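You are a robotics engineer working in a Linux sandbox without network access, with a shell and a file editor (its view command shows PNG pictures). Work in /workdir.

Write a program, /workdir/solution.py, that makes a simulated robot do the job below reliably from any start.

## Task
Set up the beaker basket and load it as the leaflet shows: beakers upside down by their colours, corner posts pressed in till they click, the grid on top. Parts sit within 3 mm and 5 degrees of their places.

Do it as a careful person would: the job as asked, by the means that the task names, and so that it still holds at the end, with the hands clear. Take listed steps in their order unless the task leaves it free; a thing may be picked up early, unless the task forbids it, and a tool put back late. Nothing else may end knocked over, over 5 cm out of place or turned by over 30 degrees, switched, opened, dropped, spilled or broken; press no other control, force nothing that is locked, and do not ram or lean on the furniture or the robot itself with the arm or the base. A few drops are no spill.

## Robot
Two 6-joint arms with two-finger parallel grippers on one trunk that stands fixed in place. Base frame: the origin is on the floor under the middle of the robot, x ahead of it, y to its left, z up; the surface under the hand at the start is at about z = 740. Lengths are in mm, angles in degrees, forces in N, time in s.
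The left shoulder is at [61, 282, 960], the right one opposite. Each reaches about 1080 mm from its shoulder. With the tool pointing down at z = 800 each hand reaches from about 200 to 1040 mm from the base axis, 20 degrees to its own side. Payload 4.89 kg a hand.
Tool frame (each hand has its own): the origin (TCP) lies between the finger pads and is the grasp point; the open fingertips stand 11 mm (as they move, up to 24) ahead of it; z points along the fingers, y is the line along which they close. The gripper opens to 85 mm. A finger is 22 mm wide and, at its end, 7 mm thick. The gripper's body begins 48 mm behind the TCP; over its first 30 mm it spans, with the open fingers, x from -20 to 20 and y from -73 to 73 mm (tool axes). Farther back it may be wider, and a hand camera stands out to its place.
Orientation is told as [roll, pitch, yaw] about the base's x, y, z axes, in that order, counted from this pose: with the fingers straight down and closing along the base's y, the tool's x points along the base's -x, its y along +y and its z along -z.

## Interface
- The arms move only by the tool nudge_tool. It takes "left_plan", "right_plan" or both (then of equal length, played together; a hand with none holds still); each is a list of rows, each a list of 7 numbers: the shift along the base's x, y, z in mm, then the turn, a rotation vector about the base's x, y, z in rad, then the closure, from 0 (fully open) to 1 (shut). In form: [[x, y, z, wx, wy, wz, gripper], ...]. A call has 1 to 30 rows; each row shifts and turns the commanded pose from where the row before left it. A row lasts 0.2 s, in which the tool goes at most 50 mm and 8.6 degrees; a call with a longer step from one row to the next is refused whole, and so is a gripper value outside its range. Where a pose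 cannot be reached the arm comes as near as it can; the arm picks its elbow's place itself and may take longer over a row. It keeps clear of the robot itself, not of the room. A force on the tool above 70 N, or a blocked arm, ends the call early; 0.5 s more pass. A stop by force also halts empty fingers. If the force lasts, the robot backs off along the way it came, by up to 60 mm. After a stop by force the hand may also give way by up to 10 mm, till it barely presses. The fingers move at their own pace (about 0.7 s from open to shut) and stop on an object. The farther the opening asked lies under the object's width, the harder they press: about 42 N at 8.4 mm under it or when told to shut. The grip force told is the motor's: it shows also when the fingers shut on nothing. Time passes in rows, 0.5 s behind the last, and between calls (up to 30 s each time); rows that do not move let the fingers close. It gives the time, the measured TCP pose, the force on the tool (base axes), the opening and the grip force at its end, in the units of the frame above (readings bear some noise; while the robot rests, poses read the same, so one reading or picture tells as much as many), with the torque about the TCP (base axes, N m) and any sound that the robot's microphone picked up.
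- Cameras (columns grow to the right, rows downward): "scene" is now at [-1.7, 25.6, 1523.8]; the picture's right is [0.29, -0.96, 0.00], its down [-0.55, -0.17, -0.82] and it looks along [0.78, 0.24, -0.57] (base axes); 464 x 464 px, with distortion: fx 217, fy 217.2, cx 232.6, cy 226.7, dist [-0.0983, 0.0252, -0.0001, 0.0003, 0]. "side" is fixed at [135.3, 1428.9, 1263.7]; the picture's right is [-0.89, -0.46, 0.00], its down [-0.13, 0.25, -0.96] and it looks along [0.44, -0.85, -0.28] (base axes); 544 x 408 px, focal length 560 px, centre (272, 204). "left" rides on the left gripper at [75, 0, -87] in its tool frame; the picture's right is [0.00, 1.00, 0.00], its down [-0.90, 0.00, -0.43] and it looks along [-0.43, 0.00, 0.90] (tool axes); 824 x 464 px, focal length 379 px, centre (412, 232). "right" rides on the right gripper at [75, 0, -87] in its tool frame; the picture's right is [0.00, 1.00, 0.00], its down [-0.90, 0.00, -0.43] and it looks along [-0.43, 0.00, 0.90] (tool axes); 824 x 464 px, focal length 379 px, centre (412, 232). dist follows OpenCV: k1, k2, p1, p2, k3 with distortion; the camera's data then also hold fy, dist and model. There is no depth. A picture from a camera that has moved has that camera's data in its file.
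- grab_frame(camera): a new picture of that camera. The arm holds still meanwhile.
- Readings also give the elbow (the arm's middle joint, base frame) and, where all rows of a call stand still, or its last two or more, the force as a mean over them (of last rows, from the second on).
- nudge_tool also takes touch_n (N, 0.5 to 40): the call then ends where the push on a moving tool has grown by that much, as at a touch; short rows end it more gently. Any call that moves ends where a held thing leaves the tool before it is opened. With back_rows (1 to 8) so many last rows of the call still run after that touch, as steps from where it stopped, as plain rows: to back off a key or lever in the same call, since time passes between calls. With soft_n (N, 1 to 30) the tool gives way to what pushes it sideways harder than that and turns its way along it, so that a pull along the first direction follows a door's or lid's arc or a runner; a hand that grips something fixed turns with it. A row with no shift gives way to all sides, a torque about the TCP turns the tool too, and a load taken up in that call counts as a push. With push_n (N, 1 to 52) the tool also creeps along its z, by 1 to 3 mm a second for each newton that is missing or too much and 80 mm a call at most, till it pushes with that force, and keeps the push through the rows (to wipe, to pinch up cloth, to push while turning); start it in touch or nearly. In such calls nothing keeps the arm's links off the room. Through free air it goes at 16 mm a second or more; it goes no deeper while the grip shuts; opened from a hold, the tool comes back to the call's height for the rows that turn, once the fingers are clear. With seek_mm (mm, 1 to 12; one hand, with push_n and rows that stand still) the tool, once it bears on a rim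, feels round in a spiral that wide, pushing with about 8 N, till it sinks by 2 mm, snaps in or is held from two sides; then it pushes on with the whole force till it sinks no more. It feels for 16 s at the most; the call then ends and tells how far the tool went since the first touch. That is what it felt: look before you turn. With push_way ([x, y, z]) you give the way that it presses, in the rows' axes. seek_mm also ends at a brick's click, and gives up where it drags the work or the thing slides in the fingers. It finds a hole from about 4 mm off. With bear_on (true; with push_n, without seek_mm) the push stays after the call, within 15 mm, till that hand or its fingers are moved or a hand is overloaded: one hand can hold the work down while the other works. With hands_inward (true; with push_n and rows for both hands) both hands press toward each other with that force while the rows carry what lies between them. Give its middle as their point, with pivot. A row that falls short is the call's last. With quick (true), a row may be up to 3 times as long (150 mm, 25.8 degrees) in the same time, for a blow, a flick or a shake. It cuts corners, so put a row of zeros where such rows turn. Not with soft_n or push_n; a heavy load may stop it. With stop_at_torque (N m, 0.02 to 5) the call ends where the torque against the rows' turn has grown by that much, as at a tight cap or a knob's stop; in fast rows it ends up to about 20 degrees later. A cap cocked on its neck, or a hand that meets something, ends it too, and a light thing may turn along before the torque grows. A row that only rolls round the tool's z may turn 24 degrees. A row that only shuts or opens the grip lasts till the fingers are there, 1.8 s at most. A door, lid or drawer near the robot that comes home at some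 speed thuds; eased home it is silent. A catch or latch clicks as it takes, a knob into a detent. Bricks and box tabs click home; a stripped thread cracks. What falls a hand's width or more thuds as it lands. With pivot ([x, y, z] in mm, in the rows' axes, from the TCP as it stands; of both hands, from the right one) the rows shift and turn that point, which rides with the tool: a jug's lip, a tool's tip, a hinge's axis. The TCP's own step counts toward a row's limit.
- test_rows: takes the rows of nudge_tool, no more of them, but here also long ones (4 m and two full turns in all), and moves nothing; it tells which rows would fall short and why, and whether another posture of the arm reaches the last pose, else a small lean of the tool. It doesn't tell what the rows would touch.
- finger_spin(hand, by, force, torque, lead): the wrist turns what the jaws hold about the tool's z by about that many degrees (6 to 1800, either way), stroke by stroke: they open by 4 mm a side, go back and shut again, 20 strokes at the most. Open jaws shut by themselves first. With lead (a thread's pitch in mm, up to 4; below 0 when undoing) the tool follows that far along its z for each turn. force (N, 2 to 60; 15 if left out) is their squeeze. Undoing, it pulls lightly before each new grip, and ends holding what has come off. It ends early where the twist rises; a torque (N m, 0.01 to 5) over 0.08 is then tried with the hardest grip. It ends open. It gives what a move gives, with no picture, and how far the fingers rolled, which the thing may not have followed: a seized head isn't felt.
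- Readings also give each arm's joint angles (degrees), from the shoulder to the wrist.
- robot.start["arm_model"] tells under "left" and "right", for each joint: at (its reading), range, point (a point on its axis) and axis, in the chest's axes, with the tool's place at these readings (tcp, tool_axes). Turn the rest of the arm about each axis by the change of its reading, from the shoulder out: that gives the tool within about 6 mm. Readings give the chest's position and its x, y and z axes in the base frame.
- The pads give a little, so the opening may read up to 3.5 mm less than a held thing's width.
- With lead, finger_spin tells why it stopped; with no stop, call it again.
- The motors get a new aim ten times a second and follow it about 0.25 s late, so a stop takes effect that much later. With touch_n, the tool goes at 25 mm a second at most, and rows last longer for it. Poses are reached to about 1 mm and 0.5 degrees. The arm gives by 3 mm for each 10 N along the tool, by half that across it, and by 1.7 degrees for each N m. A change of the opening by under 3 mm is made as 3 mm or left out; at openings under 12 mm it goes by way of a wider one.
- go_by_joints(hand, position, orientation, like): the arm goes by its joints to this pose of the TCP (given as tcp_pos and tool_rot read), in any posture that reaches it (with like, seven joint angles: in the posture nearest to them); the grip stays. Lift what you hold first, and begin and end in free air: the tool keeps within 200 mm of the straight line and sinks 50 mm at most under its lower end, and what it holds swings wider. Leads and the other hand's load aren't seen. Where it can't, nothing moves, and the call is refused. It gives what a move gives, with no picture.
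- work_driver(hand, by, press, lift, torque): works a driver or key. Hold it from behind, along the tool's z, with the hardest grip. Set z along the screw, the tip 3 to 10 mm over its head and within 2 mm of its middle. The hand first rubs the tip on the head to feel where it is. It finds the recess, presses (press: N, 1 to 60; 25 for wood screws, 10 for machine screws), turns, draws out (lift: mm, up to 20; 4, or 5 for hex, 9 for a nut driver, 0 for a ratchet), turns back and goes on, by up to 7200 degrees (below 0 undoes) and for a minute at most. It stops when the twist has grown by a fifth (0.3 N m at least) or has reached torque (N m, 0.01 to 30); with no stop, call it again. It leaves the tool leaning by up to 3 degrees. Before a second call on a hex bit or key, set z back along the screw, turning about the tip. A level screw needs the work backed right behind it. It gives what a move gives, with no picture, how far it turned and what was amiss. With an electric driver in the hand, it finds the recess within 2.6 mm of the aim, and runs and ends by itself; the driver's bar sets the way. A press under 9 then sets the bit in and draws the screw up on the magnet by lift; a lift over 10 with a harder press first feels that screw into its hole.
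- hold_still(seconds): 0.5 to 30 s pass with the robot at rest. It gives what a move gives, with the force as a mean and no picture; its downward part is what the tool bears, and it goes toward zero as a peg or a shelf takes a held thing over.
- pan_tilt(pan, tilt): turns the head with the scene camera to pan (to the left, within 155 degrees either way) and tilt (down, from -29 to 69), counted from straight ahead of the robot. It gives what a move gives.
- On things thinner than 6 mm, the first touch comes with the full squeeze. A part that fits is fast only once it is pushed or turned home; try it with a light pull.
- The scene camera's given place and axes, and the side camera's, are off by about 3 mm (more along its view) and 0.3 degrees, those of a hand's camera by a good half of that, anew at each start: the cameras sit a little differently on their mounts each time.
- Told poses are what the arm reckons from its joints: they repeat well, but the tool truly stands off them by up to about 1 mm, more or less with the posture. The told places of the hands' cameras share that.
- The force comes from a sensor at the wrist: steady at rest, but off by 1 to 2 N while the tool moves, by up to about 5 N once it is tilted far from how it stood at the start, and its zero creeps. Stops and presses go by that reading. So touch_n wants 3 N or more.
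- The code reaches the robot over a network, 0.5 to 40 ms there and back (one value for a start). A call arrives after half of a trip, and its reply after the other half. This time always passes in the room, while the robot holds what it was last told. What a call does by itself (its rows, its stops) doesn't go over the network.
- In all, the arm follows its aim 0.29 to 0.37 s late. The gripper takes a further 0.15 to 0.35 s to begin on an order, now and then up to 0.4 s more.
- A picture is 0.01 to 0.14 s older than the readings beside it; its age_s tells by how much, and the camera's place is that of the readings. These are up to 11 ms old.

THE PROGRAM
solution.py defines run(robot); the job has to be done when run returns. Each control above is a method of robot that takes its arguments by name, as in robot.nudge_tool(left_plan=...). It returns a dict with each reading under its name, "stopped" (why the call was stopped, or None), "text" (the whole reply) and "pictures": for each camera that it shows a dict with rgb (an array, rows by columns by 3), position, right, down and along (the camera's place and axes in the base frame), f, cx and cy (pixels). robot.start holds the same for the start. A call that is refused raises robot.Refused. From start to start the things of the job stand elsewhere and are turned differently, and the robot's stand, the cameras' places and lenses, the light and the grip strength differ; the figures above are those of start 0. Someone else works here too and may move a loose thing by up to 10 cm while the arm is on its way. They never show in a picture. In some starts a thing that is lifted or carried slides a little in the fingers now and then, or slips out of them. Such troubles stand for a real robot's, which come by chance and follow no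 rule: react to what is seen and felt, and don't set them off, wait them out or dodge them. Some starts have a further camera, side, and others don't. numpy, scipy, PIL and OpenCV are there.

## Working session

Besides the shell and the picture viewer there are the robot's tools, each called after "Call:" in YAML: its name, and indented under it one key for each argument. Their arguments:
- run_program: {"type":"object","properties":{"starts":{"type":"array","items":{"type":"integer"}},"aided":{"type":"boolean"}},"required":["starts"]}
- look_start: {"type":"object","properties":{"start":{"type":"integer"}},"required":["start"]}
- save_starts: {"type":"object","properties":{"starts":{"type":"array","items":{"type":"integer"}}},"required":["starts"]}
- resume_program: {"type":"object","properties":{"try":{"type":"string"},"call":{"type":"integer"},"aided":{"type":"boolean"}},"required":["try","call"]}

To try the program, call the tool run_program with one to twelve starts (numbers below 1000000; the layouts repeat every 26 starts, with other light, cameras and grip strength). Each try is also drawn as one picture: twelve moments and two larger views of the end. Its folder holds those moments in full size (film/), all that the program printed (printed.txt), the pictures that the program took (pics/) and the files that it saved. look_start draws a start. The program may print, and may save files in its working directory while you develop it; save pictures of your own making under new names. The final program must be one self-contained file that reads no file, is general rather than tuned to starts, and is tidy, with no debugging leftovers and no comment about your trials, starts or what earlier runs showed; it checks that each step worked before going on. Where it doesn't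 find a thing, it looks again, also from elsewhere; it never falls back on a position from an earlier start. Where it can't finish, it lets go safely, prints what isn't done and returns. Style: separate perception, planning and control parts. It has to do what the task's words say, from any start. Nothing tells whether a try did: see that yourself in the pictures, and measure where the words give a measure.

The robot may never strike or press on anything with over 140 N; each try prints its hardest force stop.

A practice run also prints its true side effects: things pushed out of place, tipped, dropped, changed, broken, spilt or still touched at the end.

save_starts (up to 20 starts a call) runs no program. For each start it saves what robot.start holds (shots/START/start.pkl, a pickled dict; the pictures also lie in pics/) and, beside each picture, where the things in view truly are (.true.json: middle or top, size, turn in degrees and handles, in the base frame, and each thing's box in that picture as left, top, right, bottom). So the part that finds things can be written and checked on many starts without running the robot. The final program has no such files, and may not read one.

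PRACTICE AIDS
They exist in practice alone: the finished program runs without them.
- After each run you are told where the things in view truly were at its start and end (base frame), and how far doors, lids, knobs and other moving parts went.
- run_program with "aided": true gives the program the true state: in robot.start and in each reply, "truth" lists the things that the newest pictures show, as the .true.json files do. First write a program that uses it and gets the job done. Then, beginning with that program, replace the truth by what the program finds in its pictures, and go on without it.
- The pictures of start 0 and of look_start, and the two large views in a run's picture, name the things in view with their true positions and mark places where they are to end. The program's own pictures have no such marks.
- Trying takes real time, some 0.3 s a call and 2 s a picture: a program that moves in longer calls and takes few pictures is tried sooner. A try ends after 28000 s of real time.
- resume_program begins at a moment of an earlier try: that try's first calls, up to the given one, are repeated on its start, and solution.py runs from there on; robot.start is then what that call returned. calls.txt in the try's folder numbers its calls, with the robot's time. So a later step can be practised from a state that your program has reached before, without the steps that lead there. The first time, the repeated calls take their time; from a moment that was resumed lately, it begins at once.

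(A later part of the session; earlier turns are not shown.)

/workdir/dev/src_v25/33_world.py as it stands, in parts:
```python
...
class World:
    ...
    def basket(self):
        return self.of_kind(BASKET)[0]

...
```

View /workdir/runs/025_start134/film.png

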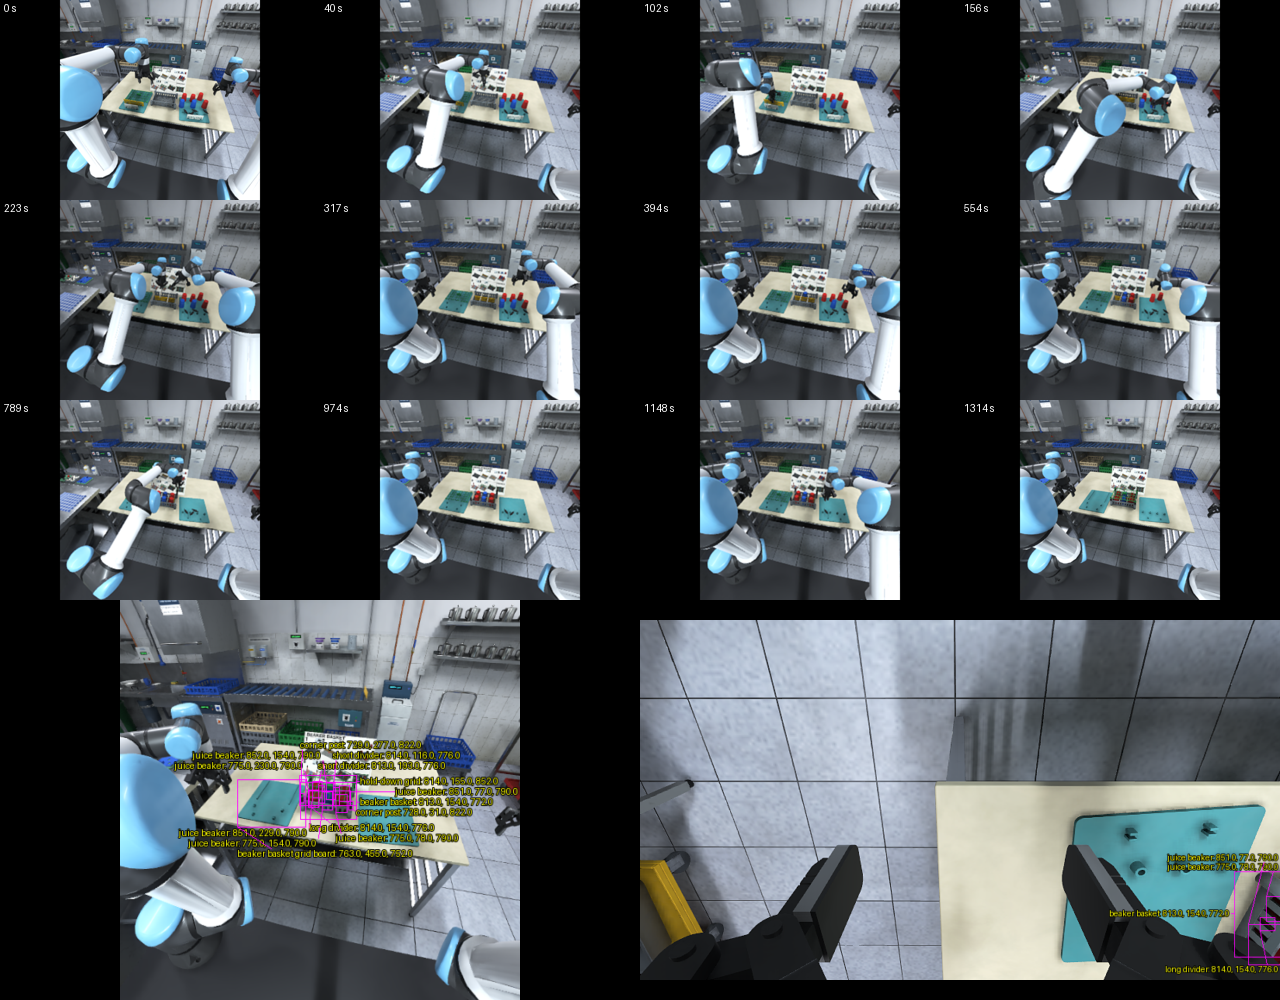

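```bash
cd /workdir && cat > dev/measure.py <<'EOF'
import numpy as np, sys
# basket(x,y,yaw), long(x,y,yaw), shorts, beakers, grid(x,y,yaw), posts
D = {
145:((793,162,-167),(793,162,-167),[(757,154,103),(831,170,-77)],[(728,109),(785,199),(711,183),(876,142),(802,125),(859,216)],(793,162,-167),[(655,218),(692,52),(895,272),(932,106)]),
127:((828,172,-98),(829,172,82),[(834,210,172),(823,134,-8)],[(801,252),(866,167),(856,91),(781,101),(791,177),(876,242)],(828,172,82),[(761,306),(727,62),(929,282),(896,39)]),
128:((836,246,-85),(836,246,95),[(833,284,-175),(839,208,5)],[(804,166),(874,249),(792,319),(881,174),(798,244),(867,325)],(837,247,95),[(740,361),(762,116),(910,376),(931,131)]),
129:((820,120,-89),(819,119,91),[(819,158,-179),(820,82,1)],[(780,196),(858,120),(782,44),(857,196),(781,120),(859,45)],(820,119,-89),[(906,-2),(903,244),(736,-4),(733,242)]),
130:((796,260,-90),(796,260,90),[(797,298,180),(796,222,0)],[(757,183),(834,260),(758,337),(834,336),(758,260),(834,184)],(797,259,90),[(711,383),(711,137),(881,137),(881,383)]),
131:((808,302,13),(808,302,-167),[(845,310,103),(771,293,-77)],[(725,322),(800,339),(874,356),(742,248),(817,264),(891,281)],(809,302,-167),[(669,357),(707,191),(909,412),(947,246)]),
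132:((833,208,-88),(833,208,92),[(832,246,-178),(834,169,2)],[(797,131),(871,208),(873,133),(794,282),(795,207),(869,285)],(834,206,-88),[(915,333),(752,82),(745,328),(922,87)]),
133:((835,209,-90),(835,210,90),[(835,248,180),(835,171,0)],[(797,285),(797,209),(797,134),(873,285),(874,209),(874,133)],(836,209,90),[(751,332),(921,332),(750,86),(920,86)]),
134:((813,154,-90),(814,154,90),[(813,193,180),(814,116,0)],[(775,230),(852,154),(775,78),(851,229),(775,154),(851,77)],(814,155,90),[(728,31),(899,277),(729,277),(898,31)]),
135:((762,198,-6),(762,199,174),[(725,203,84),(801,195,-96)],[(834,153),(767,237),(682,169),(691,245),(758,160),(842,228)],(763,198,174),[(631,127),(894,270),(649,296),(875,101)]),
136:((815,162,-85),(816,161,95),[(812,199,-175),(820,123,5)],[(785,83),(854,165),(770,234),(860,89),(778,159),(846,241)],(816,162,95),[(912,47),(889,292),(719,276),(742,31)]),
137:((802,104,-89),(803,104,91),[(802,142,-179),(804,65,1)],[(766,27),(841,104),(838,181),(763,179),(764,103),(842,29)],(802,104,91),[(884,229),(714,225),(720,-21),(890,-17)]),
}
for s,(b,l,sh,bk,g,ps) in D.items():
    c=np.mean(ps,0); a=np.radians(b[2])
    def loc(p,a): 
        d=np.array(p[:2])-c; return np.array([d[0]*np.cos(a)+d[1]*np.sin(a),-d[0]*np.sin(a)+d[1]*np.cos(a)])
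    a=min(a+np.radians(np.arange(-1,1,.02)),key=lambda a:sum(np.sum((abs(loc(p,a))-[123,85])**2) for p in ps))
    off=lambda p,T:min(np.linalg.norm(loc(p,a)-t) for t in T)
    ang=lambda p,k:abs((p[2]-np.degrees(a)-k+90)%180-90)
    print(s,'long %.1f'%off(l,[(0,0)]),'short %.1f'%max(off(p,[(38,0),(-38,0)]) for p in sh),
      'beakers %.1f'%max(off(p,[(x,y) for x in((0,) if i in(1,4) else(-76,76)) for y in(-38,38)]) for i,p in enumerate(bk)),
      'grid %.1f'%off(g,[(0,0)]),'posts %.1f'%max(off(p,[(x,y) for x in(-123,123) for y in(-85,85)]) for p in ps),
      'angle %.1f'%max(ang(l,0),ang(g,0),*[ang(p,90) for p in sh]))
EOF
python dev/measure.py; cat dev/v_seq.py; cat dev/v_pt.py; for s in 145 127 134; do ls runs/025_start$s/pics | grep png | tail -5; done
```

```text
145 long 0.5 short 0.7 beakers 0.8 grid 0.5 posts 0.2 angle 0.4
127 long 0.8 short 0.6 beakers 1.4 grid 0.4 posts 0.5 angle 0.1
128 long 0.2 short 0.6 beakers 1.3 grid 1.6 posts 0.3 angle 0.0
129 long 1.1 short 0.0 beakers 0.8 grid 1.1 posts 0.0 angle 0.3
130 long 0.0 short 1.0 beakers 1.4 grid 1.4 posts 0.0 angle 0.0
131 long 0.5 short 0.0 beakers 0.7 grid 1.1 posts 0.2 angle 0.1
132 long 0.7 short 0.8 beakers 0.9 grid 1.6 posts 0.1 angle 0.4
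133 long 1.1 short 1.2 beakers 0.9 grid 0.5 posts 0.3 angle 0.2
134 long 0.5 short 1.2 beakers 1.1 grid 1.1 posts 0.3 angle 0.2
135 long 0.6 short 1.1 beakers 1.0 grid 0.9 posts 0.5 angle 0.1
136 long 0.7 short 1.2 beakers 1.1 grid 0.7 posts 0.4 angle 0.4
137 long 1.0 short 1.5 beakers 1.4 grid 0.0 posts 0.1 angle 0.4
exec(open('/workdir/dev/off.py').read())
# run lo hi [scale]: montage of the pictures of these calls (works for clean builds)
run='/workdir/runs/'+sys.argv[1]; lo,hi=int(sys.argv[2]),int(sys.argv[3]); k=float(sys.argv[4]) if len(sys.argv)>4 else .3
R=[]
for n,f in pic_of_call(run).items():
    if lo<=n<=hi:
        p=util.load(f); Rm=np.array([p[x] for x in('right','down','along')]).T
        tool=pose_of(p['position'],Rm)@inverse(pose_of((75,0,-87),CAM_R))
        if k==0: print(n,f[-9:-8],tool[:3,3].round(0).astype(int).tolist(),end='; '); continue
        im=cv2.resize(p['rgb'][:,:,::-1],None,fx=k,fy=k,interpolation=cv2.INTER_AREA); cv2.putText(im,'%d %s'%(n,'L' if 'left' in f[-10:] else 'R'),(3,14),0,.5,(0,255,255),2); R.append(im)
if R:
    c=int(1500/R[0].shape[1]); R+=[R[0]*0]*(-len(R)%c); cv2.imwrite('/tmp/a.png',np.vstack([np.hstack(R[i:i+c]) for i in range(0,len(R),c)]))
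exec(open('/workdir/dev/off.py').read())
# run x y z halfwidth call...: crops about a point (works for clean builds)
run='/workdir/runs/'+sys.argv[1]; p=np.array(sys.argv[2:5],float); hw=float(sys.argv[5]); P=pic_of_call(run); R=[]
for n in map(int,sys.argv[6:]):
    v=pic_view(P[n],Camera()); k=min(7,170/(hw*v.scale_at(p)))
    im=cut(overlay(v,[],k),v.project(p)[0]*k,170); im=(255*(im/255.)**.75).astype(np.uint8); cv2.putText(im,str(n),(3,18),0,.6,(0,255,255),2); R.append(im)
R+=[R[0]*0]*(-len(R)%4); cv2.imwrite('/tmp/a.png',np.vstack([np.hstack(R[i:i+4]) for i in range(0,len(R),4)]))
538_left.png
539_right.png
543_left.png
545_left.png
547_left.png
532_left.png
533_right.png
536_left.png
538_left.png
540_left.png
589_left.png
590_right.png
593_left.png
595_left.png
597_left.png
```

```bash
cd /workdir && python - <<'EOF'
import cv2, glob, numpy as np
R=[]
for d in sorted(glob.glob('runs/025_*')):
    f=sorted(glob.glob(d+'/pics/*.png'))[-1]
    im=cv2.imread(f); im=cv2.resize(im,None,fx=.58,fy=.58,interpolation=cv2.INTER_AREA)
    cv2.putText(im,d[-3:],(3,18),0,.6,(0,255,255),2); R.append(im)
cv2.imwrite('/tmp/ends25.png',np.vstack([np.hstack(R[i:i+3]) for i in range(0,12,3)]))
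EOF
```

```text
(no output)
```

View /tmp/ends25.png

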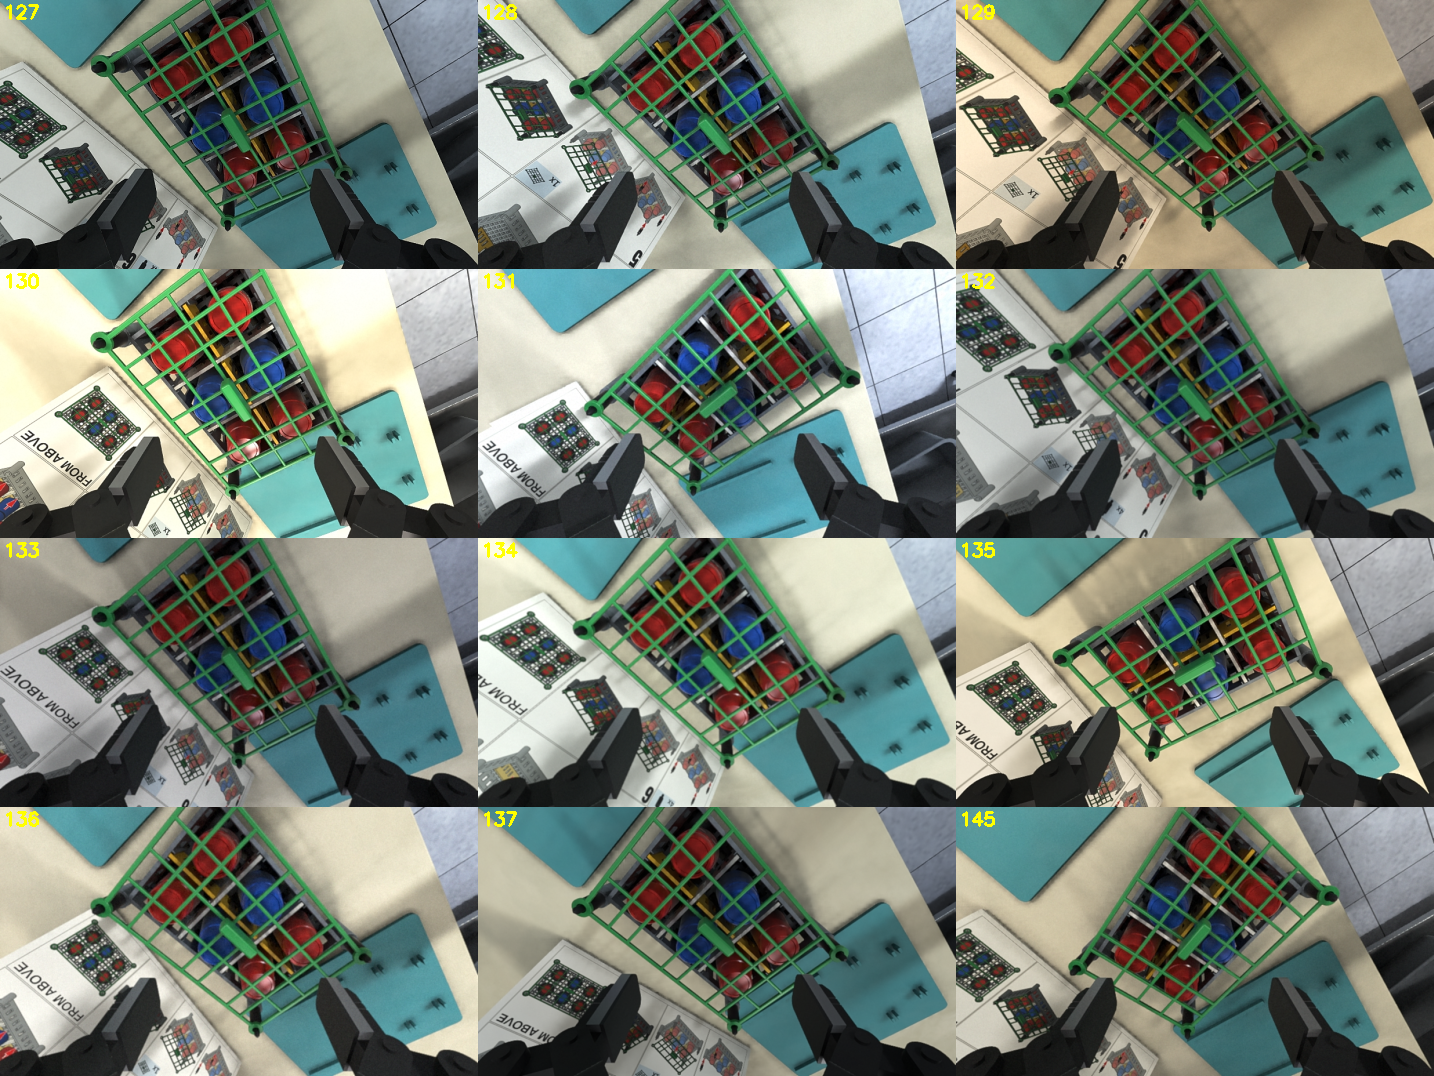

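Call:
run_program:
  starts: [138,139,140,167,142,143,144,146,147,148,149,150]

```text
start 138: the program ran to its end; ended at 1108 s after 498 calls; force stops 0; side effects: none; picture: runs/026_start138/film.png
truly, at the start (base frame, mm): beaker basket middle [838.0, 207.0, 772.0], turned -90.0 degrees; long divider middle [744.0, 520.0, 776.0], turned -95.0 degrees; short divider middle [684.0, 525.0, 776.0], turned -95.0 degrees; short divider middle [685.0, -95.0, 776.0], turned -90.0 degrees; juice beaker middle [942.0, -116.0, 790.0], turned 95.0 degrees; juice beaker middle [808.0, -9.0, 790.0], turned 6.0 degrees; juice beaker middle [853.0, -232.0, 790.0], turned -164.0 degrees; juice beaker middle [1002.0, -215.0, 787.0], turned -153.0 degrees; juice beaker middle [845.0, -95.0, 790.0], turned -90.0 degrees; juice beaker middle [955.0, 13.0, 790.0], turned 15.0 degrees; hold-down grid middle [885.0, 508.0, 770.0], turned -95.0 degrees; corner post middle [738.0, -5.0, 757.0], turned 26.0 degrees; corner post middle [726.0, -47.0, 757.0], turned 16.0 degrees; corner post middle [715.0, -100.0, 757.0], turned 21.0 degrees; corner post middle [706.0, -270.0, 749.0], turned 92.0 degrees
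truly, at the end (base frame, mm): beaker basket middle [839.0, 208.0, 772.0], turned -90.0 degrees; long divider middle [840.0, 209.0, 776.0], turned 91.0 degrees; short divider middle [840.0, 246.0, 776.0], turned -179.0 degrees; short divider middle [840.0, 171.0, 776.0], turned 0.0 degrees; juice beaker middle [878.0, 133.0, 790.0], turned 132.0 degrees; juice beaker middle [878.0, 208.0, 790.0], turned -25.0 degrees; juice beaker middle [801.0, 133.0, 790.0], turned -121.0 degrees; juice beaker middle [801.0, 284.0, 790.0], turned -107.0 degrees; juice beaker middle [801.0, 208.0, 790.0], turned -113.0 degrees; juice beaker middle [877.0, 285.0, 790.0], turned 86.0 degrees; hold-down grid middle [840.0, 208.0, 852.0], turned 90.0 degrees; corner post middle [755.0, 85.0, 822.0], turned -167.0 degrees; corner post middle [924.0, 332.0, 822.0], turned 156.0 degrees; corner post middle [754.0, 331.0, 822.0], turned 72.0 degrees; corner post middle [925.0, 86.0, 822.0], turned 37.0 degrees
Trouble: the part slipped out of the fingers.
The basket is set up and loaded.

start 139: the program ran to its end; ended at 1115 s after 499 calls; force stops 0; side effects: none; picture: runs/026_start139/film.png
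truly, at the start (base frame, mm): beaker basket middle [771.0, 172.0, 772.0], turned -87.0 degrees; long divider middle [695.0, 478.0, 776.0], turned -85.0 degrees; short divider middle [635.0, 473.0, 776.0], turned -85.0 degrees; short divider middle [636.0, -161.0, 776.0], turned -85.0 degrees; juice beaker middle [887.0, -141.0, 790.0], turned -85.0 degrees; juice beaker middle [778.0, -35.0, 790.0], turned -26.0 degrees; juice beaker middle [775.0, -271.0, 790.0], turned 58.0 degrees; juice beaker middle [894.0, -233.0, 790.0], turned -85.0 degrees; juice beaker middle [795.0, -148.0, 790.0], turned -85.0 degrees; juice beaker middle [872.0, -21.0, 790.0], turned 113.0 degrees; hold-down grid middle [835.0, 491.0, 770.0], turned -85.0 degrees; corner post middle [681.0, 11.0, 749.0], turned -46.0 degrees; corner post middle [667.0, -110.0, 757.0], turned -19.0 degrees; corner post middle [723.0, -148.0, 757.0], turned 63.0 degrees; corner post middle [622.0, -266.0, 757.0], turned 97.0 degrees; beaker basket beaker board middle [770.0, -150.0, 752.0], turned -85.0 degrees
truly, at the end (base frame, mm): beaker basket middle [771.0, 170.0, 772.0], turned -87.0 degrees; long divider middle [771.0, 170.0, 776.0], turned 93.0 degrees; short divider middle [769.0, 208.0, 776.0], turned -177.0 degrees; short divider middle [773.0, 132.0, 776.0], turned 3.0 degrees; juice beaker middle [728.0, 243.0, 790.0], turned -45.0 degrees; juice beaker middle [808.0, 173.0, 790.0], turned -36.0 degrees; juice beaker middle [804.0, 248.0, 790.0], turned 145.0 degrees; juice beaker middle [814.0, 97.0, 790.0], turned -41.0 degrees; juice beaker middle [733.0, 167.0, 790.0], turned -47.0 degrees; juice beaker middle [737.0, 92.0, 790.0], turned 141.0 degrees; hold-down grid middle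 [771.0, 170.0, 852.0], turned 93.0 degrees; corner post middle [863.0, 52.0, 822.0], turned -10.0 degrees; corner post middle [848.0, 298.0, 822.0], turned 84.0 degrees; corner post middle [679.0, 288.0, 822.0], turned 47.0 degrees; corner post middle [693.0, 43.0, 822.0], turned -25.0 degrees; beaker basket grid board middle [770.0, 485.0, 752.0], turned -85.0 degrees
Trouble: the part slipped out of the fingers.
The basket is set up and loaded.

start 140: the program ran to its end; ended at 1050 s after 473 calls; force stops 0; side effects: none; picture: runs/026_start140/film.png
truly, at the start (base frame, mm): beaker basket middle [869.0, 306.0, 772.0], turned -90.0 degrees; long divider middle [741.0, 620.0, 776.0], turned -90.0 degrees; short divider middle [681.0, 620.0, 776.0], turned -90.0 degrees; short divider middle [687.0, 14.0, 776.0], turned -93.0 degrees; juice beaker middle [938.0, 2.0, 790.0], turned -93.0 degrees; juice beaker middle [846.0, 121.0, 790.0], turned -171.0 degrees; juice beaker middle [832.0, -149.0, 788.0], turned 124.0 degrees; juice beaker middle [934.0, -90.0, 790.0], turned -93.0 degrees; juice beaker middle [847.0, 6.0, 790.0], turned -93.0 degrees; juice beaker middle [961.0, 95.0, 790.0], turned 93.0 degrees; hold-down grid middle [883.0, 647.0, 770.0], turned 98.0 degrees; corner post middle [725.0, 133.0, 757.0], turned 94.0 degrees; corner post middle [766.0, 2.0, 757.0], turned -84.0 degrees; corner post middle [756.0, -49.0, 757.0], turned 76.0 degrees; corner post middle [695.0, -150.0, 750.0], turned 40.0 degrees; beaker basket beaker board middle [822.0, 7.0, 752.0], turned -93.0 degrees
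truly, at the end (base frame, mm): beaker basket middle [871.0, 306.0, 772.0], turned -90.0 degrees; long divider middle [871.0, 306.0, 776.0], turned -90.0 degrees; short divider middle [871.0, 345.0, 776.0], turned 180.0 degrees; short divider middle [872.0, 269.0, 776.0], turned 0.0 degrees; juice beaker middle [909.0, 383.0, 790.0], turned -25.0 degrees; juice beaker middle [833.0, 307.0, 790.0], turned -156.0 degrees; juice beaker middle [833.0, 384.0, 790.0], turned -155.0 degrees; juice beaker middle [833.0, 230.0, 790.0], turned -58.0 degrees; juice beaker middle [909.0, 307.0, 790.0], turned -22.0 degrees; juice beaker middle [909.0, 230.0, 790.0], turned 53.0 degrees; hold-down grid middle [871.0, 306.0, 852.0], turned 90.0 degrees; corner post middle [956.0, 429.0, 822.0], turned 141.0 degrees; corner post middle [786.0, 429.0, 822.0], turned 50.0 degrees; corner post middle [786.0, 183.0, 822.0], turned -121.0 degrees; corner post middle [956.0, 183.0, 822.0], turned -95.0 degrees
The basket is set up and loaded.

start 167: the program ran to its end; ended at 996 s after 454 calls; force stops 0; side effects: none; picture: runs/026_start167/film.png
truly, at the start (base frame, mm): beaker basket middle [747.0, 323.0, 772.0], turned -154.0 degrees; long divider middle [686.0, 651.0, 776.0], turned -95.0 degrees; short divider middle [626.0, 656.0, 776.0], turned -95.0 degrees; short divider middle [635.0, 5.0, 776.0], turned -90.0 degrees; juice beaker middle [887.0, 5.0, 790.0], turned -90.0 degrees; juice beaker middle [777.0, 103.0, 790.0], turned -112.0 degrees; juice beaker middle [779.0, -152.0, 788.0], turned -99.0 degrees; juice beaker middle [903.0, -90.0, 790.0], turned -178.0 degrees; juice beaker middle [795.0, 5.0, 790.0], turned -90.0 degrees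; juice beaker middle [887.0, 97.0, 790.0], turned -90.0 degrees; hold-down grid middle [826.0, 639.0, 770.0], turned -95.0 degrees; corner post middle [674.0, 97.0, 757.0], turned -17.0 degrees; corner post middle [671.0, 53.0, 757.0], turned -33.0 degrees; corner post middle [742.0, 23.0, 757.0], turned -62.0 degrees; corner post middle [565.0, -146.0, 749.0], turned -120.0 degrees; beaker basket beaker board middle [770.0, 5.0, 752.0], turned -90.0 degrees
truly, at the end (base frame, mm): beaker basket middle [749.0, 324.0, 772.0], turned -154.0 degrees; long divider middle [749.0, 324.0, 776.0], turned -154.0 degrees; short divider middle [783.0, 340.0, 776.0], turned 116.0 degrees; short divider middle [715.0, 308.0, 776.0], turned -64.0 degrees; juice beaker middle [834.0, 322.0, 790.0], turned -84.0 degrees; juice beaker middle [732.0, 358.0, 790.0], turned -117.0 degrees; juice beaker middle [663.0, 325.0, 790.0], turned -117.0 degrees; juice beaker middle [697.0, 256.0, 790.0], turned -120.0 degrees; juice beaker middle [765.0, 290.0, 790.0], turned -92.0 degrees; juice beaker middle [800.0, 391.0, 790.0], turned -94.0 degrees; hold-down grid middle [750.0, 324.0, 852.0], turned -155.0 degrees; corner post middle [896.0, 300.0, 822.0], turned 168.0 degrees; corner post middle [823.0, 454.0, 822.0], turned -156.0 degrees; corner post middle [601.0, 347.0, 822.0], turned 50.0 degrees; corner post middle [675.0, 194.0, 822.0], turned -91.0 degrees; beaker basket grid board middle [761.0, 644.0, 752.0], turned -95.0 degrees
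The basket is set up and loaded.

start 142: the program ran to its end; ended at 1460 s after 634 calls; force stops 0; side effects: none; picture: runs/026_start142/film.png
truly, at the start (base frame, mm): beaker basket middle [838.0, 221.0, 772.0], turned -177.0 degrees; long divider middle [736.0, 489.0, 776.0], turned -86.0 degrees; short divider middle [676.0, 485.0, 776.0], turned -86.0 degrees; short divider middle [684.0, -69.0, 776.0], turned -95.0 degrees; juice beaker middle [961.0, -94.0, 790.0], turned 13.0 degrees; juice beaker middle [851.0, 9.0, 790.0], turned -95.0 degrees; juice beaker middle [812.0, -219.0, 790.0], turned -153.0 degrees; juice beaker middle [951.0, -207.0, 790.0], turned -52.0 degrees; juice beaker middle [843.0, -83.0, 790.0], turned -95.0 degrees; juice beaker middle [952.0, 38.0, 790.0], turned -81.0 degrees; hold-down grid middle [876.0, 499.0, 770.0], turned -86.0 degrees; corner post middle [791.0, 26.0, 757.0], turned -51.0 degrees; corner post middle [794.0, -81.0, 757.0], turned 7.0 degrees; corner post middle [766.0, -118.0, 757.0], turned -20.0 degrees; corner post middle [747.0, -236.0, 750.0], turned 150.0 degrees; beaker basket grid board middle [810.0, 495.0, 752.0], turned -86.0 degrees
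truly, at the end (base frame, mm): beaker basket middle [838.0, 221.0, 772.0], turned -177.0 degrees; long divider middle [838.0, 221.0, 776.0], turned -177.0 degrees; short divider middle [800.0, 219.0, 776.0], turned 93.0 degrees; short divider middle [876.0, 223.0, 776.0], turned -86.0 degrees; juice beaker middle [761.0, 255.0, 790.0], turned 54.0 degrees; juice beaker middle [836.0, 259.0, 790.0], turned -25.0 degrees; juice beaker middle [765.0, 179.0, 790.0], turned -114.0 degrees; juice beaker middle [917.0, 188.0, 790.0], turned -37.0 degrees; juice beaker middle [840.0, 184.0, 790.0], turned -21.0 degrees; juice beaker middle [912.0, 264.0, 790.0], turned 52.0 degrees; hold-down grid middle [839.0, 221.0, 852.0], turned -177.0 degrees; corner post middle [956.0, 313.0, 822.0], turned 168.0 degrees; corner post middle [710.0, 299.0, 822.0], turned -132.0 degrees; corner post middle [720.0, 129.0, 822.0], turned -125.0 degrees; corner post middle [966.0, 143.0, 822.0], turned 115.0 degrees
Trouble: the part slipped out of the fingers.
Trouble: the part slipped out of the fingers.
Trouble: the part slipped out of the fingers.
The basket is set up and loaded.

start 143: the program ran to its end; ended at 1192 s after 525 calls; force stops 0; side effects: none; picture: runs/026_start143/film.png
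truly, at the start (base frame, mm): beaker basket middle [781.0, 111.0, 772.0], turned -90.0 degrees; long divider middle [699.0, 426.0, 776.0], turned -87.0 degrees; short divider middle [639.0, 423.0, 776.0], turned -87.0 degrees; short divider middle [635.0, -195.0, 776.0], turned -90.0 degrees; juice beaker middle [887.0, -195.0, 790.0], turned -90.0 degrees; juice beaker middle [773.0, -85.0, 790.0], turned -36.0 degrees; juice beaker middle [795.0, -287.0, 790.0], turned -90.0 degrees; juice beaker middle [1031.0, -238.0, 782.0], turned 129.0 degrees; juice beaker middle [795.0, -195.0, 790.0], turned -90.0 degrees; juice beaker middle [887.0, -103.0, 790.0], turned -90.0 degrees; hold-down grid middle [840.0, 432.0, 770.0], turned -87.0 degrees; corner post middle [683.0, -93.0, 757.0], turned 2.0 degrees; corner post middle [710.0, -195.0, 757.0], turned 57.0 degrees; corner post middle [677.0, -236.0, 757.0], turned 35.0 degrees; corner post middle [737.0, -326.0, 757.0], turned 2.0 degrees; beaker basket beaker board middle [770.0, -195.0, 752.0], turned -90.0 degrees
truly, at the end (base frame, mm): beaker basket middle [782.0, 111.0, 772.0], turned -90.0 degrees; long divider middle [782.0, 111.0, 776.0], turned 90.0 degrees; short divider middle [781.0, 149.0, 776.0], turned 180.0 degrees; short divider middle [782.0, 73.0, 776.0], turned 0.0 degrees; juice beaker middle [745.0, 36.0, 790.0], turned -54.0 degrees; juice beaker middle [820.0, 112.0, 790.0], turned -8.0 degrees; juice beaker middle [744.0, 187.0, 790.0], turned -41.0 degrees; juice beaker middle [820.0, 187.0, 790.0], turned 175.0 degrees; juice beaker middle [744.0, 112.0, 790.0], turned -53.0 degrees; juice beaker middle [820.0, 36.0, 790.0], turned -56.0 degrees; hold-down grid middle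 [783.0, 112.0, 852.0], turned 90.0 degrees; corner post middle [867.0, 234.0, 822.0], turned 82.0 degrees; corner post middle [697.0, -12.0, 822.0], turned -24.0 degrees; corner post middle [697.0, 234.0, 822.0], turned 43.0 degrees; corner post middle [867.0, -12.0, 822.0], turned -133.0 degrees; beaker basket grid board middle [774.0, 429.0, 752.0], turned -87.0 degrees
Trouble: the part slipped out of the fingers.
Trouble: the part slipped out of the fingers.
The basket is set up and loaded.

start 144: the program ran to its end; ended at 1114 s after 519 calls; force stops 0; side effects: none; picture: runs/026_start144/film.png
truly, at the start (base frame, mm): beaker basket middle [814.0, 169.0, 772.0], turned 173.0 degrees; long divider middle [742.0, 468.0, 776.0], turned -92.0 degrees; short divider middle [682.0, 470.0, 776.0], turned -92.0 degrees; short divider middle [685.0, -145.0, 776.0], turned -90.0 degrees; juice beaker middle [937.0, -145.0, 790.0], turned -90.0 degrees; juice beaker middle [845.0, -53.0, 790.0], turned -90.0 degrees; juice beaker middle [845.0, -237.0, 790.0], turned -90.0 degrees; juice beaker middle [933.0, -259.0, 790.0], turned 67.0 degrees; juice beaker middle [845.0, -145.0, 790.0], turned -90.0 degrees; juice beaker middle [945.0, -44.0, 790.0], turned 11.0 degrees; hold-down grid middle [914.0, 496.0, 767.0], turned 175.0 degrees; corner post middle [790.0, -67.0, 757.0], turned -9.0 degrees; corner post middle [791.0, -120.0, 757.0], turned 23.0 degrees; corner post middle [781.0, -183.0, 757.0], turned -107.0 degrees; corner post middle [695.0, -334.0, 749.0], turned 96.0 degrees; beaker basket grid board middle [817.0, 466.0, 752.0], turned -92.0 degrees
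truly, at the end (base frame, mm): beaker basket middle [814.0, 169.0, 772.0], turned 173.0 degrees; long divider middle [814.0, 169.0, 776.0], turned 173.0 degrees; short divider middle [776.0, 174.0, 776.0], turned 83.0 degrees; short divider middle [852.0, 165.0, 776.0], turned -97.0 degrees; juice beaker middle [735.0, 141.0, 790.0], turned -61.0 degrees; juice beaker middle [819.0, 206.0, 790.0], turned -26.0 degrees; juice beaker middle [743.0, 216.0, 790.0], turned -53.0 degrees; juice beaker middle [896.0, 198.0, 790.0], turned 96.0 degrees; juice beaker middle [811.0, 132.0, 790.0], turned -66.0 degrees; juice beaker middle [885.0, 122.0, 790.0], turned 26.0 degrees; hold-down grid middle [814.0, 169.0, 852.0], turned 173.0 degrees; corner post middle [947.0, 238.0, 822.0], turned 152.0 degrees; corner post middle [682.0, 100.0, 822.0], turned -162.0 degrees; corner post middle [703.0, 269.0, 822.0], turned -103.0 degrees; corner post middle [926.0, 70.0, 822.0], turned -27.0 degrees
Trouble: the part slipped out of the fingers.
Trouble: the part slipped out of the fingers.
The basket is set up and loaded.

start 146: the program ran to its end; ended at 1286 s after 580 calls; force stops 0; side effects: none; picture: runs/026_start146/film.png
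truly, at the start (base frame, mm): beaker basket middle [845.0, 260.0, 772.0], turned -90.0 degrees; long divider middle [748.0, 558.0, 776.0], turned -91.0 degrees; short divider middle [688.0, 560.0, 776.0], turned -91.0 degrees; short divider middle [685.0, -45.0, 776.0], turned -90.0 degrees; juice beaker middle [969.0, -47.0, 790.0], turned 86.0 degrees; juice beaker middle [860.0, 75.0, 790.0], turned -89.0 degrees; juice beaker middle [827.0, -166.0, 790.0], turned -153.0 degrees; juice beaker middle [1006.0, -135.0, 787.0], turned -147.0 degrees; juice beaker middle [845.0, -45.0, 790.0], turned -90.0 degrees; juice beaker middle [940.0, 80.0, 790.0], turned 4.0 degrees; hold-down grid middle [889.0, 556.0, 770.0], turned -91.0 degrees; corner post middle [707.0, 111.0, 750.0], turned 106.0 degrees; corner post middle [757.0, 18.0, 757.0], turned 38.0 degrees; corner post middle [777.0, -68.0, 757.0], turned 42.0 degrees; corner post middle [778.0, -270.0, 749.0], turned 120.0 degrees; beaker basket beaker board middle [820.0, -45.0, 752.0], turned -90.0 degrees
truly, at the end (base frame, mm): beaker basket middle [845.0, 260.0, 772.0], turned -90.0 degrees; long divider middle [845.0, 259.0, 776.0], turned 90.0 degrees; short divider middle [845.0, 298.0, 776.0], turned 180.0 degrees; short divider middle [846.0, 222.0, 776.0], turned 0.0 degrees; juice beaker middle [883.0, 184.0, 790.0], turned 117.0 degrees; juice beaker middle [807.0, 260.0, 790.0], turned -74.0 degrees; juice beaker middle [807.0, 184.0, 790.0], turned -119.0 degrees; juice beaker middle [808.0, 337.0, 790.0], turned -88.0 degrees; juice beaker middle [884.0, 259.0, 790.0], turned -116.0 degrees; juice beaker middle [882.0, 335.0, 790.0], turned -4.0 degrees; hold-down grid middle [846.0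, 259.0, 852.0], turned 90.0 degrees; corner post middle [761.0, 383.0, 822.0], turned 28.0 degrees; corner post middle [931.0, 383.0, 822.0], turned -139.0 degrees; corner post middle [760.0, 137.0, 822.0], turned -167.0 degrees; corner post middle [930.0, 137.0, 822.0], turned -8.0 degrees
Trouble: the part slipped out of the fingers.
Trouble: the part slipped out of the fingers.
Trouble: the part slipped out of the fingers.
The basket is set up and loaded.

start 147: the program ran to its end; ended at 1043 s after 490 calls; force stops 0; side effects: none; picture: runs/026_start147/film.png
truly, at the start (base frame, mm): beaker basket middle [823.0, 156.0, 772.0], turned -84.0 degrees; long divider middle [742.0, 466.0, 776.0], turned -82.0 degrees; short divider middle [682.0, 458.0, 776.0], turned -82.0 degrees; short divider middle [688.0, -149.0, 776.0], turned -92.0 degrees; juice beaker middle [940.0, -156.0, 790.0], turned -92.0 degrees; juice beaker middle [851.0, -62.0, 790.0], turned -92.0 degrees; juice beaker middle [842.0, -264.0, 790.0], turned 144.0 degrees; juice beaker middle [932.0, -265.0, 790.0], turned 84.0 degrees; juice beaker middle [848.0, -154.0, 790.0], turned -92.0 degrees; juice beaker middle [943.0, -64.0, 790.0], turned -92.0 degrees; hold-down grid middle [882.0, 484.0, 770.0], turned -82.0 degrees; corner post middle [783.0, -92.0, 757.0], turned 47.0 degrees; corner post middle [789.0, -155.0, 757.0], turned 61.0 degrees; corner post middle [728.0, -230.0, 757.0], turned 83.0 degrees; corner post middle [658.0, -334.0, 749.0], turned 71.0 degrees; beaker basket beaker board middle [823.0, -153.0, 752.0], turned -92.0 degrees
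truly, at the end (base frame, mm): beaker basket middle [824.0, 154.0, 772.0], turned -84.0 degrees; long divider middle [824.0, 154.0, 776.0], turned 96.0 degrees; short divider middle [820.0, 192.0, 776.0], turned -174.0 degrees; short divider middle [828.0, 116.0, 776.0], turned 6.0 degrees; juice beaker middle [780.0, 226.0, 790.0], turned -56.0 degrees; juice beaker middle [786.0, 151.0, 790.0], turned -57.0 degrees; juice beaker middle [854.0, 234.0, 790.0], turned -175.0 degrees; juice beaker middle [794.0, 76.0, 790.0], turned 127.0 degrees; juice beaker middle [862.0, 158.0, 790.0], turned -103.0 degrees; juice beaker middle [869.0, 82.0, 790.0], turned -66.0 degrees; hold-down grid middle [825.0, 153.0, 852.0], turned 96.0 degrees; corner post middle [752.0, 24.0, 822.0], turned -171.0 degrees; corner post middle [897.0, 285.0, 822.0], turned 94.0 degrees; corner post middle [728.0, 268.0, 822.0], turned 43.0 degrees; corner post middle [921.0, 40.0, 822.0], turned 127.0 degrees
Trouble: the part slipped out of the fingers.
Trouble: the part slipped out of the fingers.
The basket is set up and loaded.

start 148: the program ran to its end; ended at 1070 s after 467 calls; force stops 0; side effects: none; picture: runs/026_start148/film.png
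truly, at the start (base frame, mm): beaker basket middle [794.0, 170.0, 772.0], turned -90.0 degrees; long divider middle [691.0, 480.0, 776.0], turned -89.0 degrees; short divider middle [631.0, 479.0, 776.0], turned -89.0 degrees; short divider middle [639.0, -161.0, 776.0], turned -87.0 degrees; juice beaker middle [894.0, -161.0, 790.0], turned 13.0 degrees; juice beaker middle [794.0, -60.0, 790.0], turned -87.0 degrees; juice beaker middle [804.0, -244.0, 790.0], turned -87.0 degrees; juice beaker middle [903.0, -254.0, 790.0], turned 36.0 degrees; juice beaker middle [799.0, -152.0, 790.0], turned -87.0 degrees; juice beaker middle [883.0, -73.0, 790.0], turned -140.0 degrees; hold-down grid middle [820.0, 524.0, 770.0], turned -90.0 degrees; corner post middle [731.0, -81.0, 757.0], turned 72.0 degrees; corner post middle [681.0, -169.0, 757.0], turned 75.0 degrees; corner post middle [732.0, -209.0, 757.0], turned -71.0 degrees; corner post middle [621.0, -231.0, 757.0], turned 8.0 degrees; beaker basket beaker board middle [774.0, -154.0, 752.0], turned -87.0 degrees
truly, at the end (base frame, mm): beaker basket middle [794.0, 170.0, 772.0], turned -90.0 degrees; long divider middle [794.0, 170.0, 776.0], turned 90.0 degrees; short divider middle [794.0, 208.0, 776.0], turned -180.0 degrees; short divider middle [795.0, 132.0, 776.0], turned 0.0 degrees; juice beaker middle [832.0, 95.0, 790.0], turned 47.0 degrees; juice beaker middle [833.0, 170.0, 790.0], turned -113.0 degrees; juice beaker middle [756.0, 95.0, 790.0], turned -38.0 degrees; juice beaker middle [831.0, 247.0, 790.0], turned 78.0 degrees; juice beaker middle [756.0, 170.0, 790.0], turned -51.0 degrees; juice beaker middle [755.0, 247.0, 790.0], turned -109.0 degrees; hold-down grid middle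 [794.0, 171.0, 852.0], turned 90.0 degrees; corner post middle [709.0, 293.0, 822.0], turned 48.0 degrees; corner post middle [879.0, 47.0, 822.0], turned -155.0 degrees; corner post middle [879.0, 293.0, 822.0], turned 52.0 degrees; corner post middle [709.0, 47.0, 822.0], turned -36.0 degrees; beaker basket grid board middle [766.0, 481.0, 752.0], turned -89.0 degrees
The basket is set up and loaded.

start 149: the program ran to its end; ended at 1137 s after 494 calls; force stops 0; side effects: none; picture: runs/026_start149/film.png
truly, at the start (base frame, mm): beaker basket middle [780.0, 149.0, 772.0], turned -93.0 degrees; long divider middle [694.0, 458.0, 776.0], turned -86.0 degrees; short divider middle [634.0, 454.0, 776.0], turned -86.0 degrees; short divider middle [636.0, -156.0, 776.0], turned -93.0 degrees; juice beaker middle [887.0, -169.0, 790.0], turned -93.0 degrees; juice beaker middle [800.0, -72.0, 790.0], turned -93.0 degrees; juice beaker middle [791.0, -275.0, 790.0], turned 87.0 degrees; juice beaker middle [883.0, -261.0, 790.0], turned -93.0 degrees; juice beaker middle [795.0, -164.0, 790.0], turned -93.0 degrees; juice beaker middle [892.0, -77.0, 790.0], turned -93.0 degrees; hold-down grid middle [867.0, 527.0, 768.0], turned -177.0 degrees; corner post middle [634.0, -55.0, 757.0], turned -2.0 degrees; corner post middle [669.0, -115.0, 757.0], turned -37.0 degrees; corner post middle [732.0, -188.0, 757.0], turned -7.0 degrees; corner post middle [721.0, -260.0, 757.0], turned 44.0 degrees; beaker basket beaker board middle [771.0, -163.0, 752.0], turned -93.0 degrees
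truly, at the end (base frame, mm): beaker basket middle [777.0, 149.0, 772.0], turned -92.0 degrees; long divider middle [777.0, 149.0, 776.0], turned 87.0 degrees; short divider middle [779.0, 188.0, 776.0], turned 178.0 degrees; short divider middle [776.0, 111.0, 776.0], turned -2.0 degrees; juice beaker middle [813.0, 73.0, 790.0], turned -66.0 degrees; juice beaker middle [816.0, 147.0, 790.0], turned -117.0 degrees; juice beaker middle [742.0, 228.0, 790.0], turned 116.0 degrees; juice beaker middle [737.0, 76.0, 790.0], turned -64.0 degrees; juice beaker middle [739.0, 152.0, 790.0], turned -67.0 degrees; juice beaker middle [818.0, 224.0, 790.0], turned -117.0 degrees; hold-down grid middle [777.0, 149.0, 852.0], turned 88.0 degrees; corner post middle [698.0, 276.0, 822.0], turned 16.0 degrees; corner post middle [687.0, 30.0, 822.0], turned -25.0 degrees; corner post middle [867.0, 269.0, 822.0], turned 61.0 degrees; corner post middle [857.0, 23.0, 822.0], turned 157.0 degrees; beaker basket grid board middle [768.0, 463.0, 752.0], turned -86.0 degrees
The basket is set up and loaded.

start 150: the program ran to its end; ended at 1197 s after 529 calls; force stops 0; side effects: none; picture: runs/026_start150/film.png
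truly, at the start (base frame, mm): beaker basket middle [799.0, 164.0, 772.0], turned -9.0 degrees; long divider middle [691.0, 454.0, 776.0], turned -83.0 degrees; short divider middle [631.0, 446.0, 776.0], turned -83.0 degrees; short divider middle [635.0, -145.0, 776.0], turned -90.0 degrees; juice beaker middle [887.0, -145.0, 790.0], turned -90.0 degrees; juice beaker middle [745.0, -27.0, 790.0], turned 118.0 degrees; juice beaker middle [763.0, -239.0, 790.0], turned 60.0 degrees; juice beaker middle [931.0, -258.0, 790.0], turned -79.0 degrees; juice beaker middle [795.0, -145.0, 790.0], turned -90.0 degrees; juice beaker middle [887.0, -53.0, 790.0], turned -90.0 degrees; hold-down grid middle [855.0, 530.0, 768.0], turned 97.0 degrees; corner post middle [683.0, -42.0, 757.0], turned -8.0 degrees; corner post middle [703.0, -146.0, 757.0], turned 51.0 degrees; corner post middle [673.0, -185.0, 757.0], turned -36.0 degrees; corner post middle [695.0, -280.0, 757.0], turned 71.0 degrees; beaker basket grid board middle [765.0, 464.0, 752.0], turned -83.0 degrees
truly, at the end (base frame, mm): beaker basket middle [800.0, 164.0, 772.0], turned -9.0 degrees; long divider middle [800.0, 164.0, 776.0], turned 171.0 degrees; short divider middle [762.0, 171.0, 776.0], turned 81.0 degrees; short divider middle [838.0, 158.0, 776.0], turned -99.0 degrees; juice beaker middle [719.0, 139.0, 790.0], turned -66.0 degrees; juice beaker middle [806.0, 202.0, 790.0], turned 174.0 degrees; juice beaker middle [868.0, 114.0, 790.0], turned 87.0 degrees; juice beaker middle [880.0, 189.0, 790.0], turned -44.0 degrees; juice beaker middle [794.0, 127.0, 790.0], turned -60.0 degrees; juice beaker middle [731.0, 214.0, 790.0], turned -72.0 degrees; hold-down grid middle [799.0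, 165.0, 852.0], turned -9.0 degrees; corner post middle [935.0, 228.0, 822.0], turned 129.0 degrees; corner post middle [665.0, 100.0, 822.0], turned 0.0 degrees; corner post middle [692.0, 268.0, 822.0], turned -12.0 degrees; corner post middle [907.0, 61.0, 822.0], turned -179.0 degrees; beaker basket grid board middle [765.0, 464.0, 752.0], turned -83.0 degrees
The basket is set up and loaded.
```

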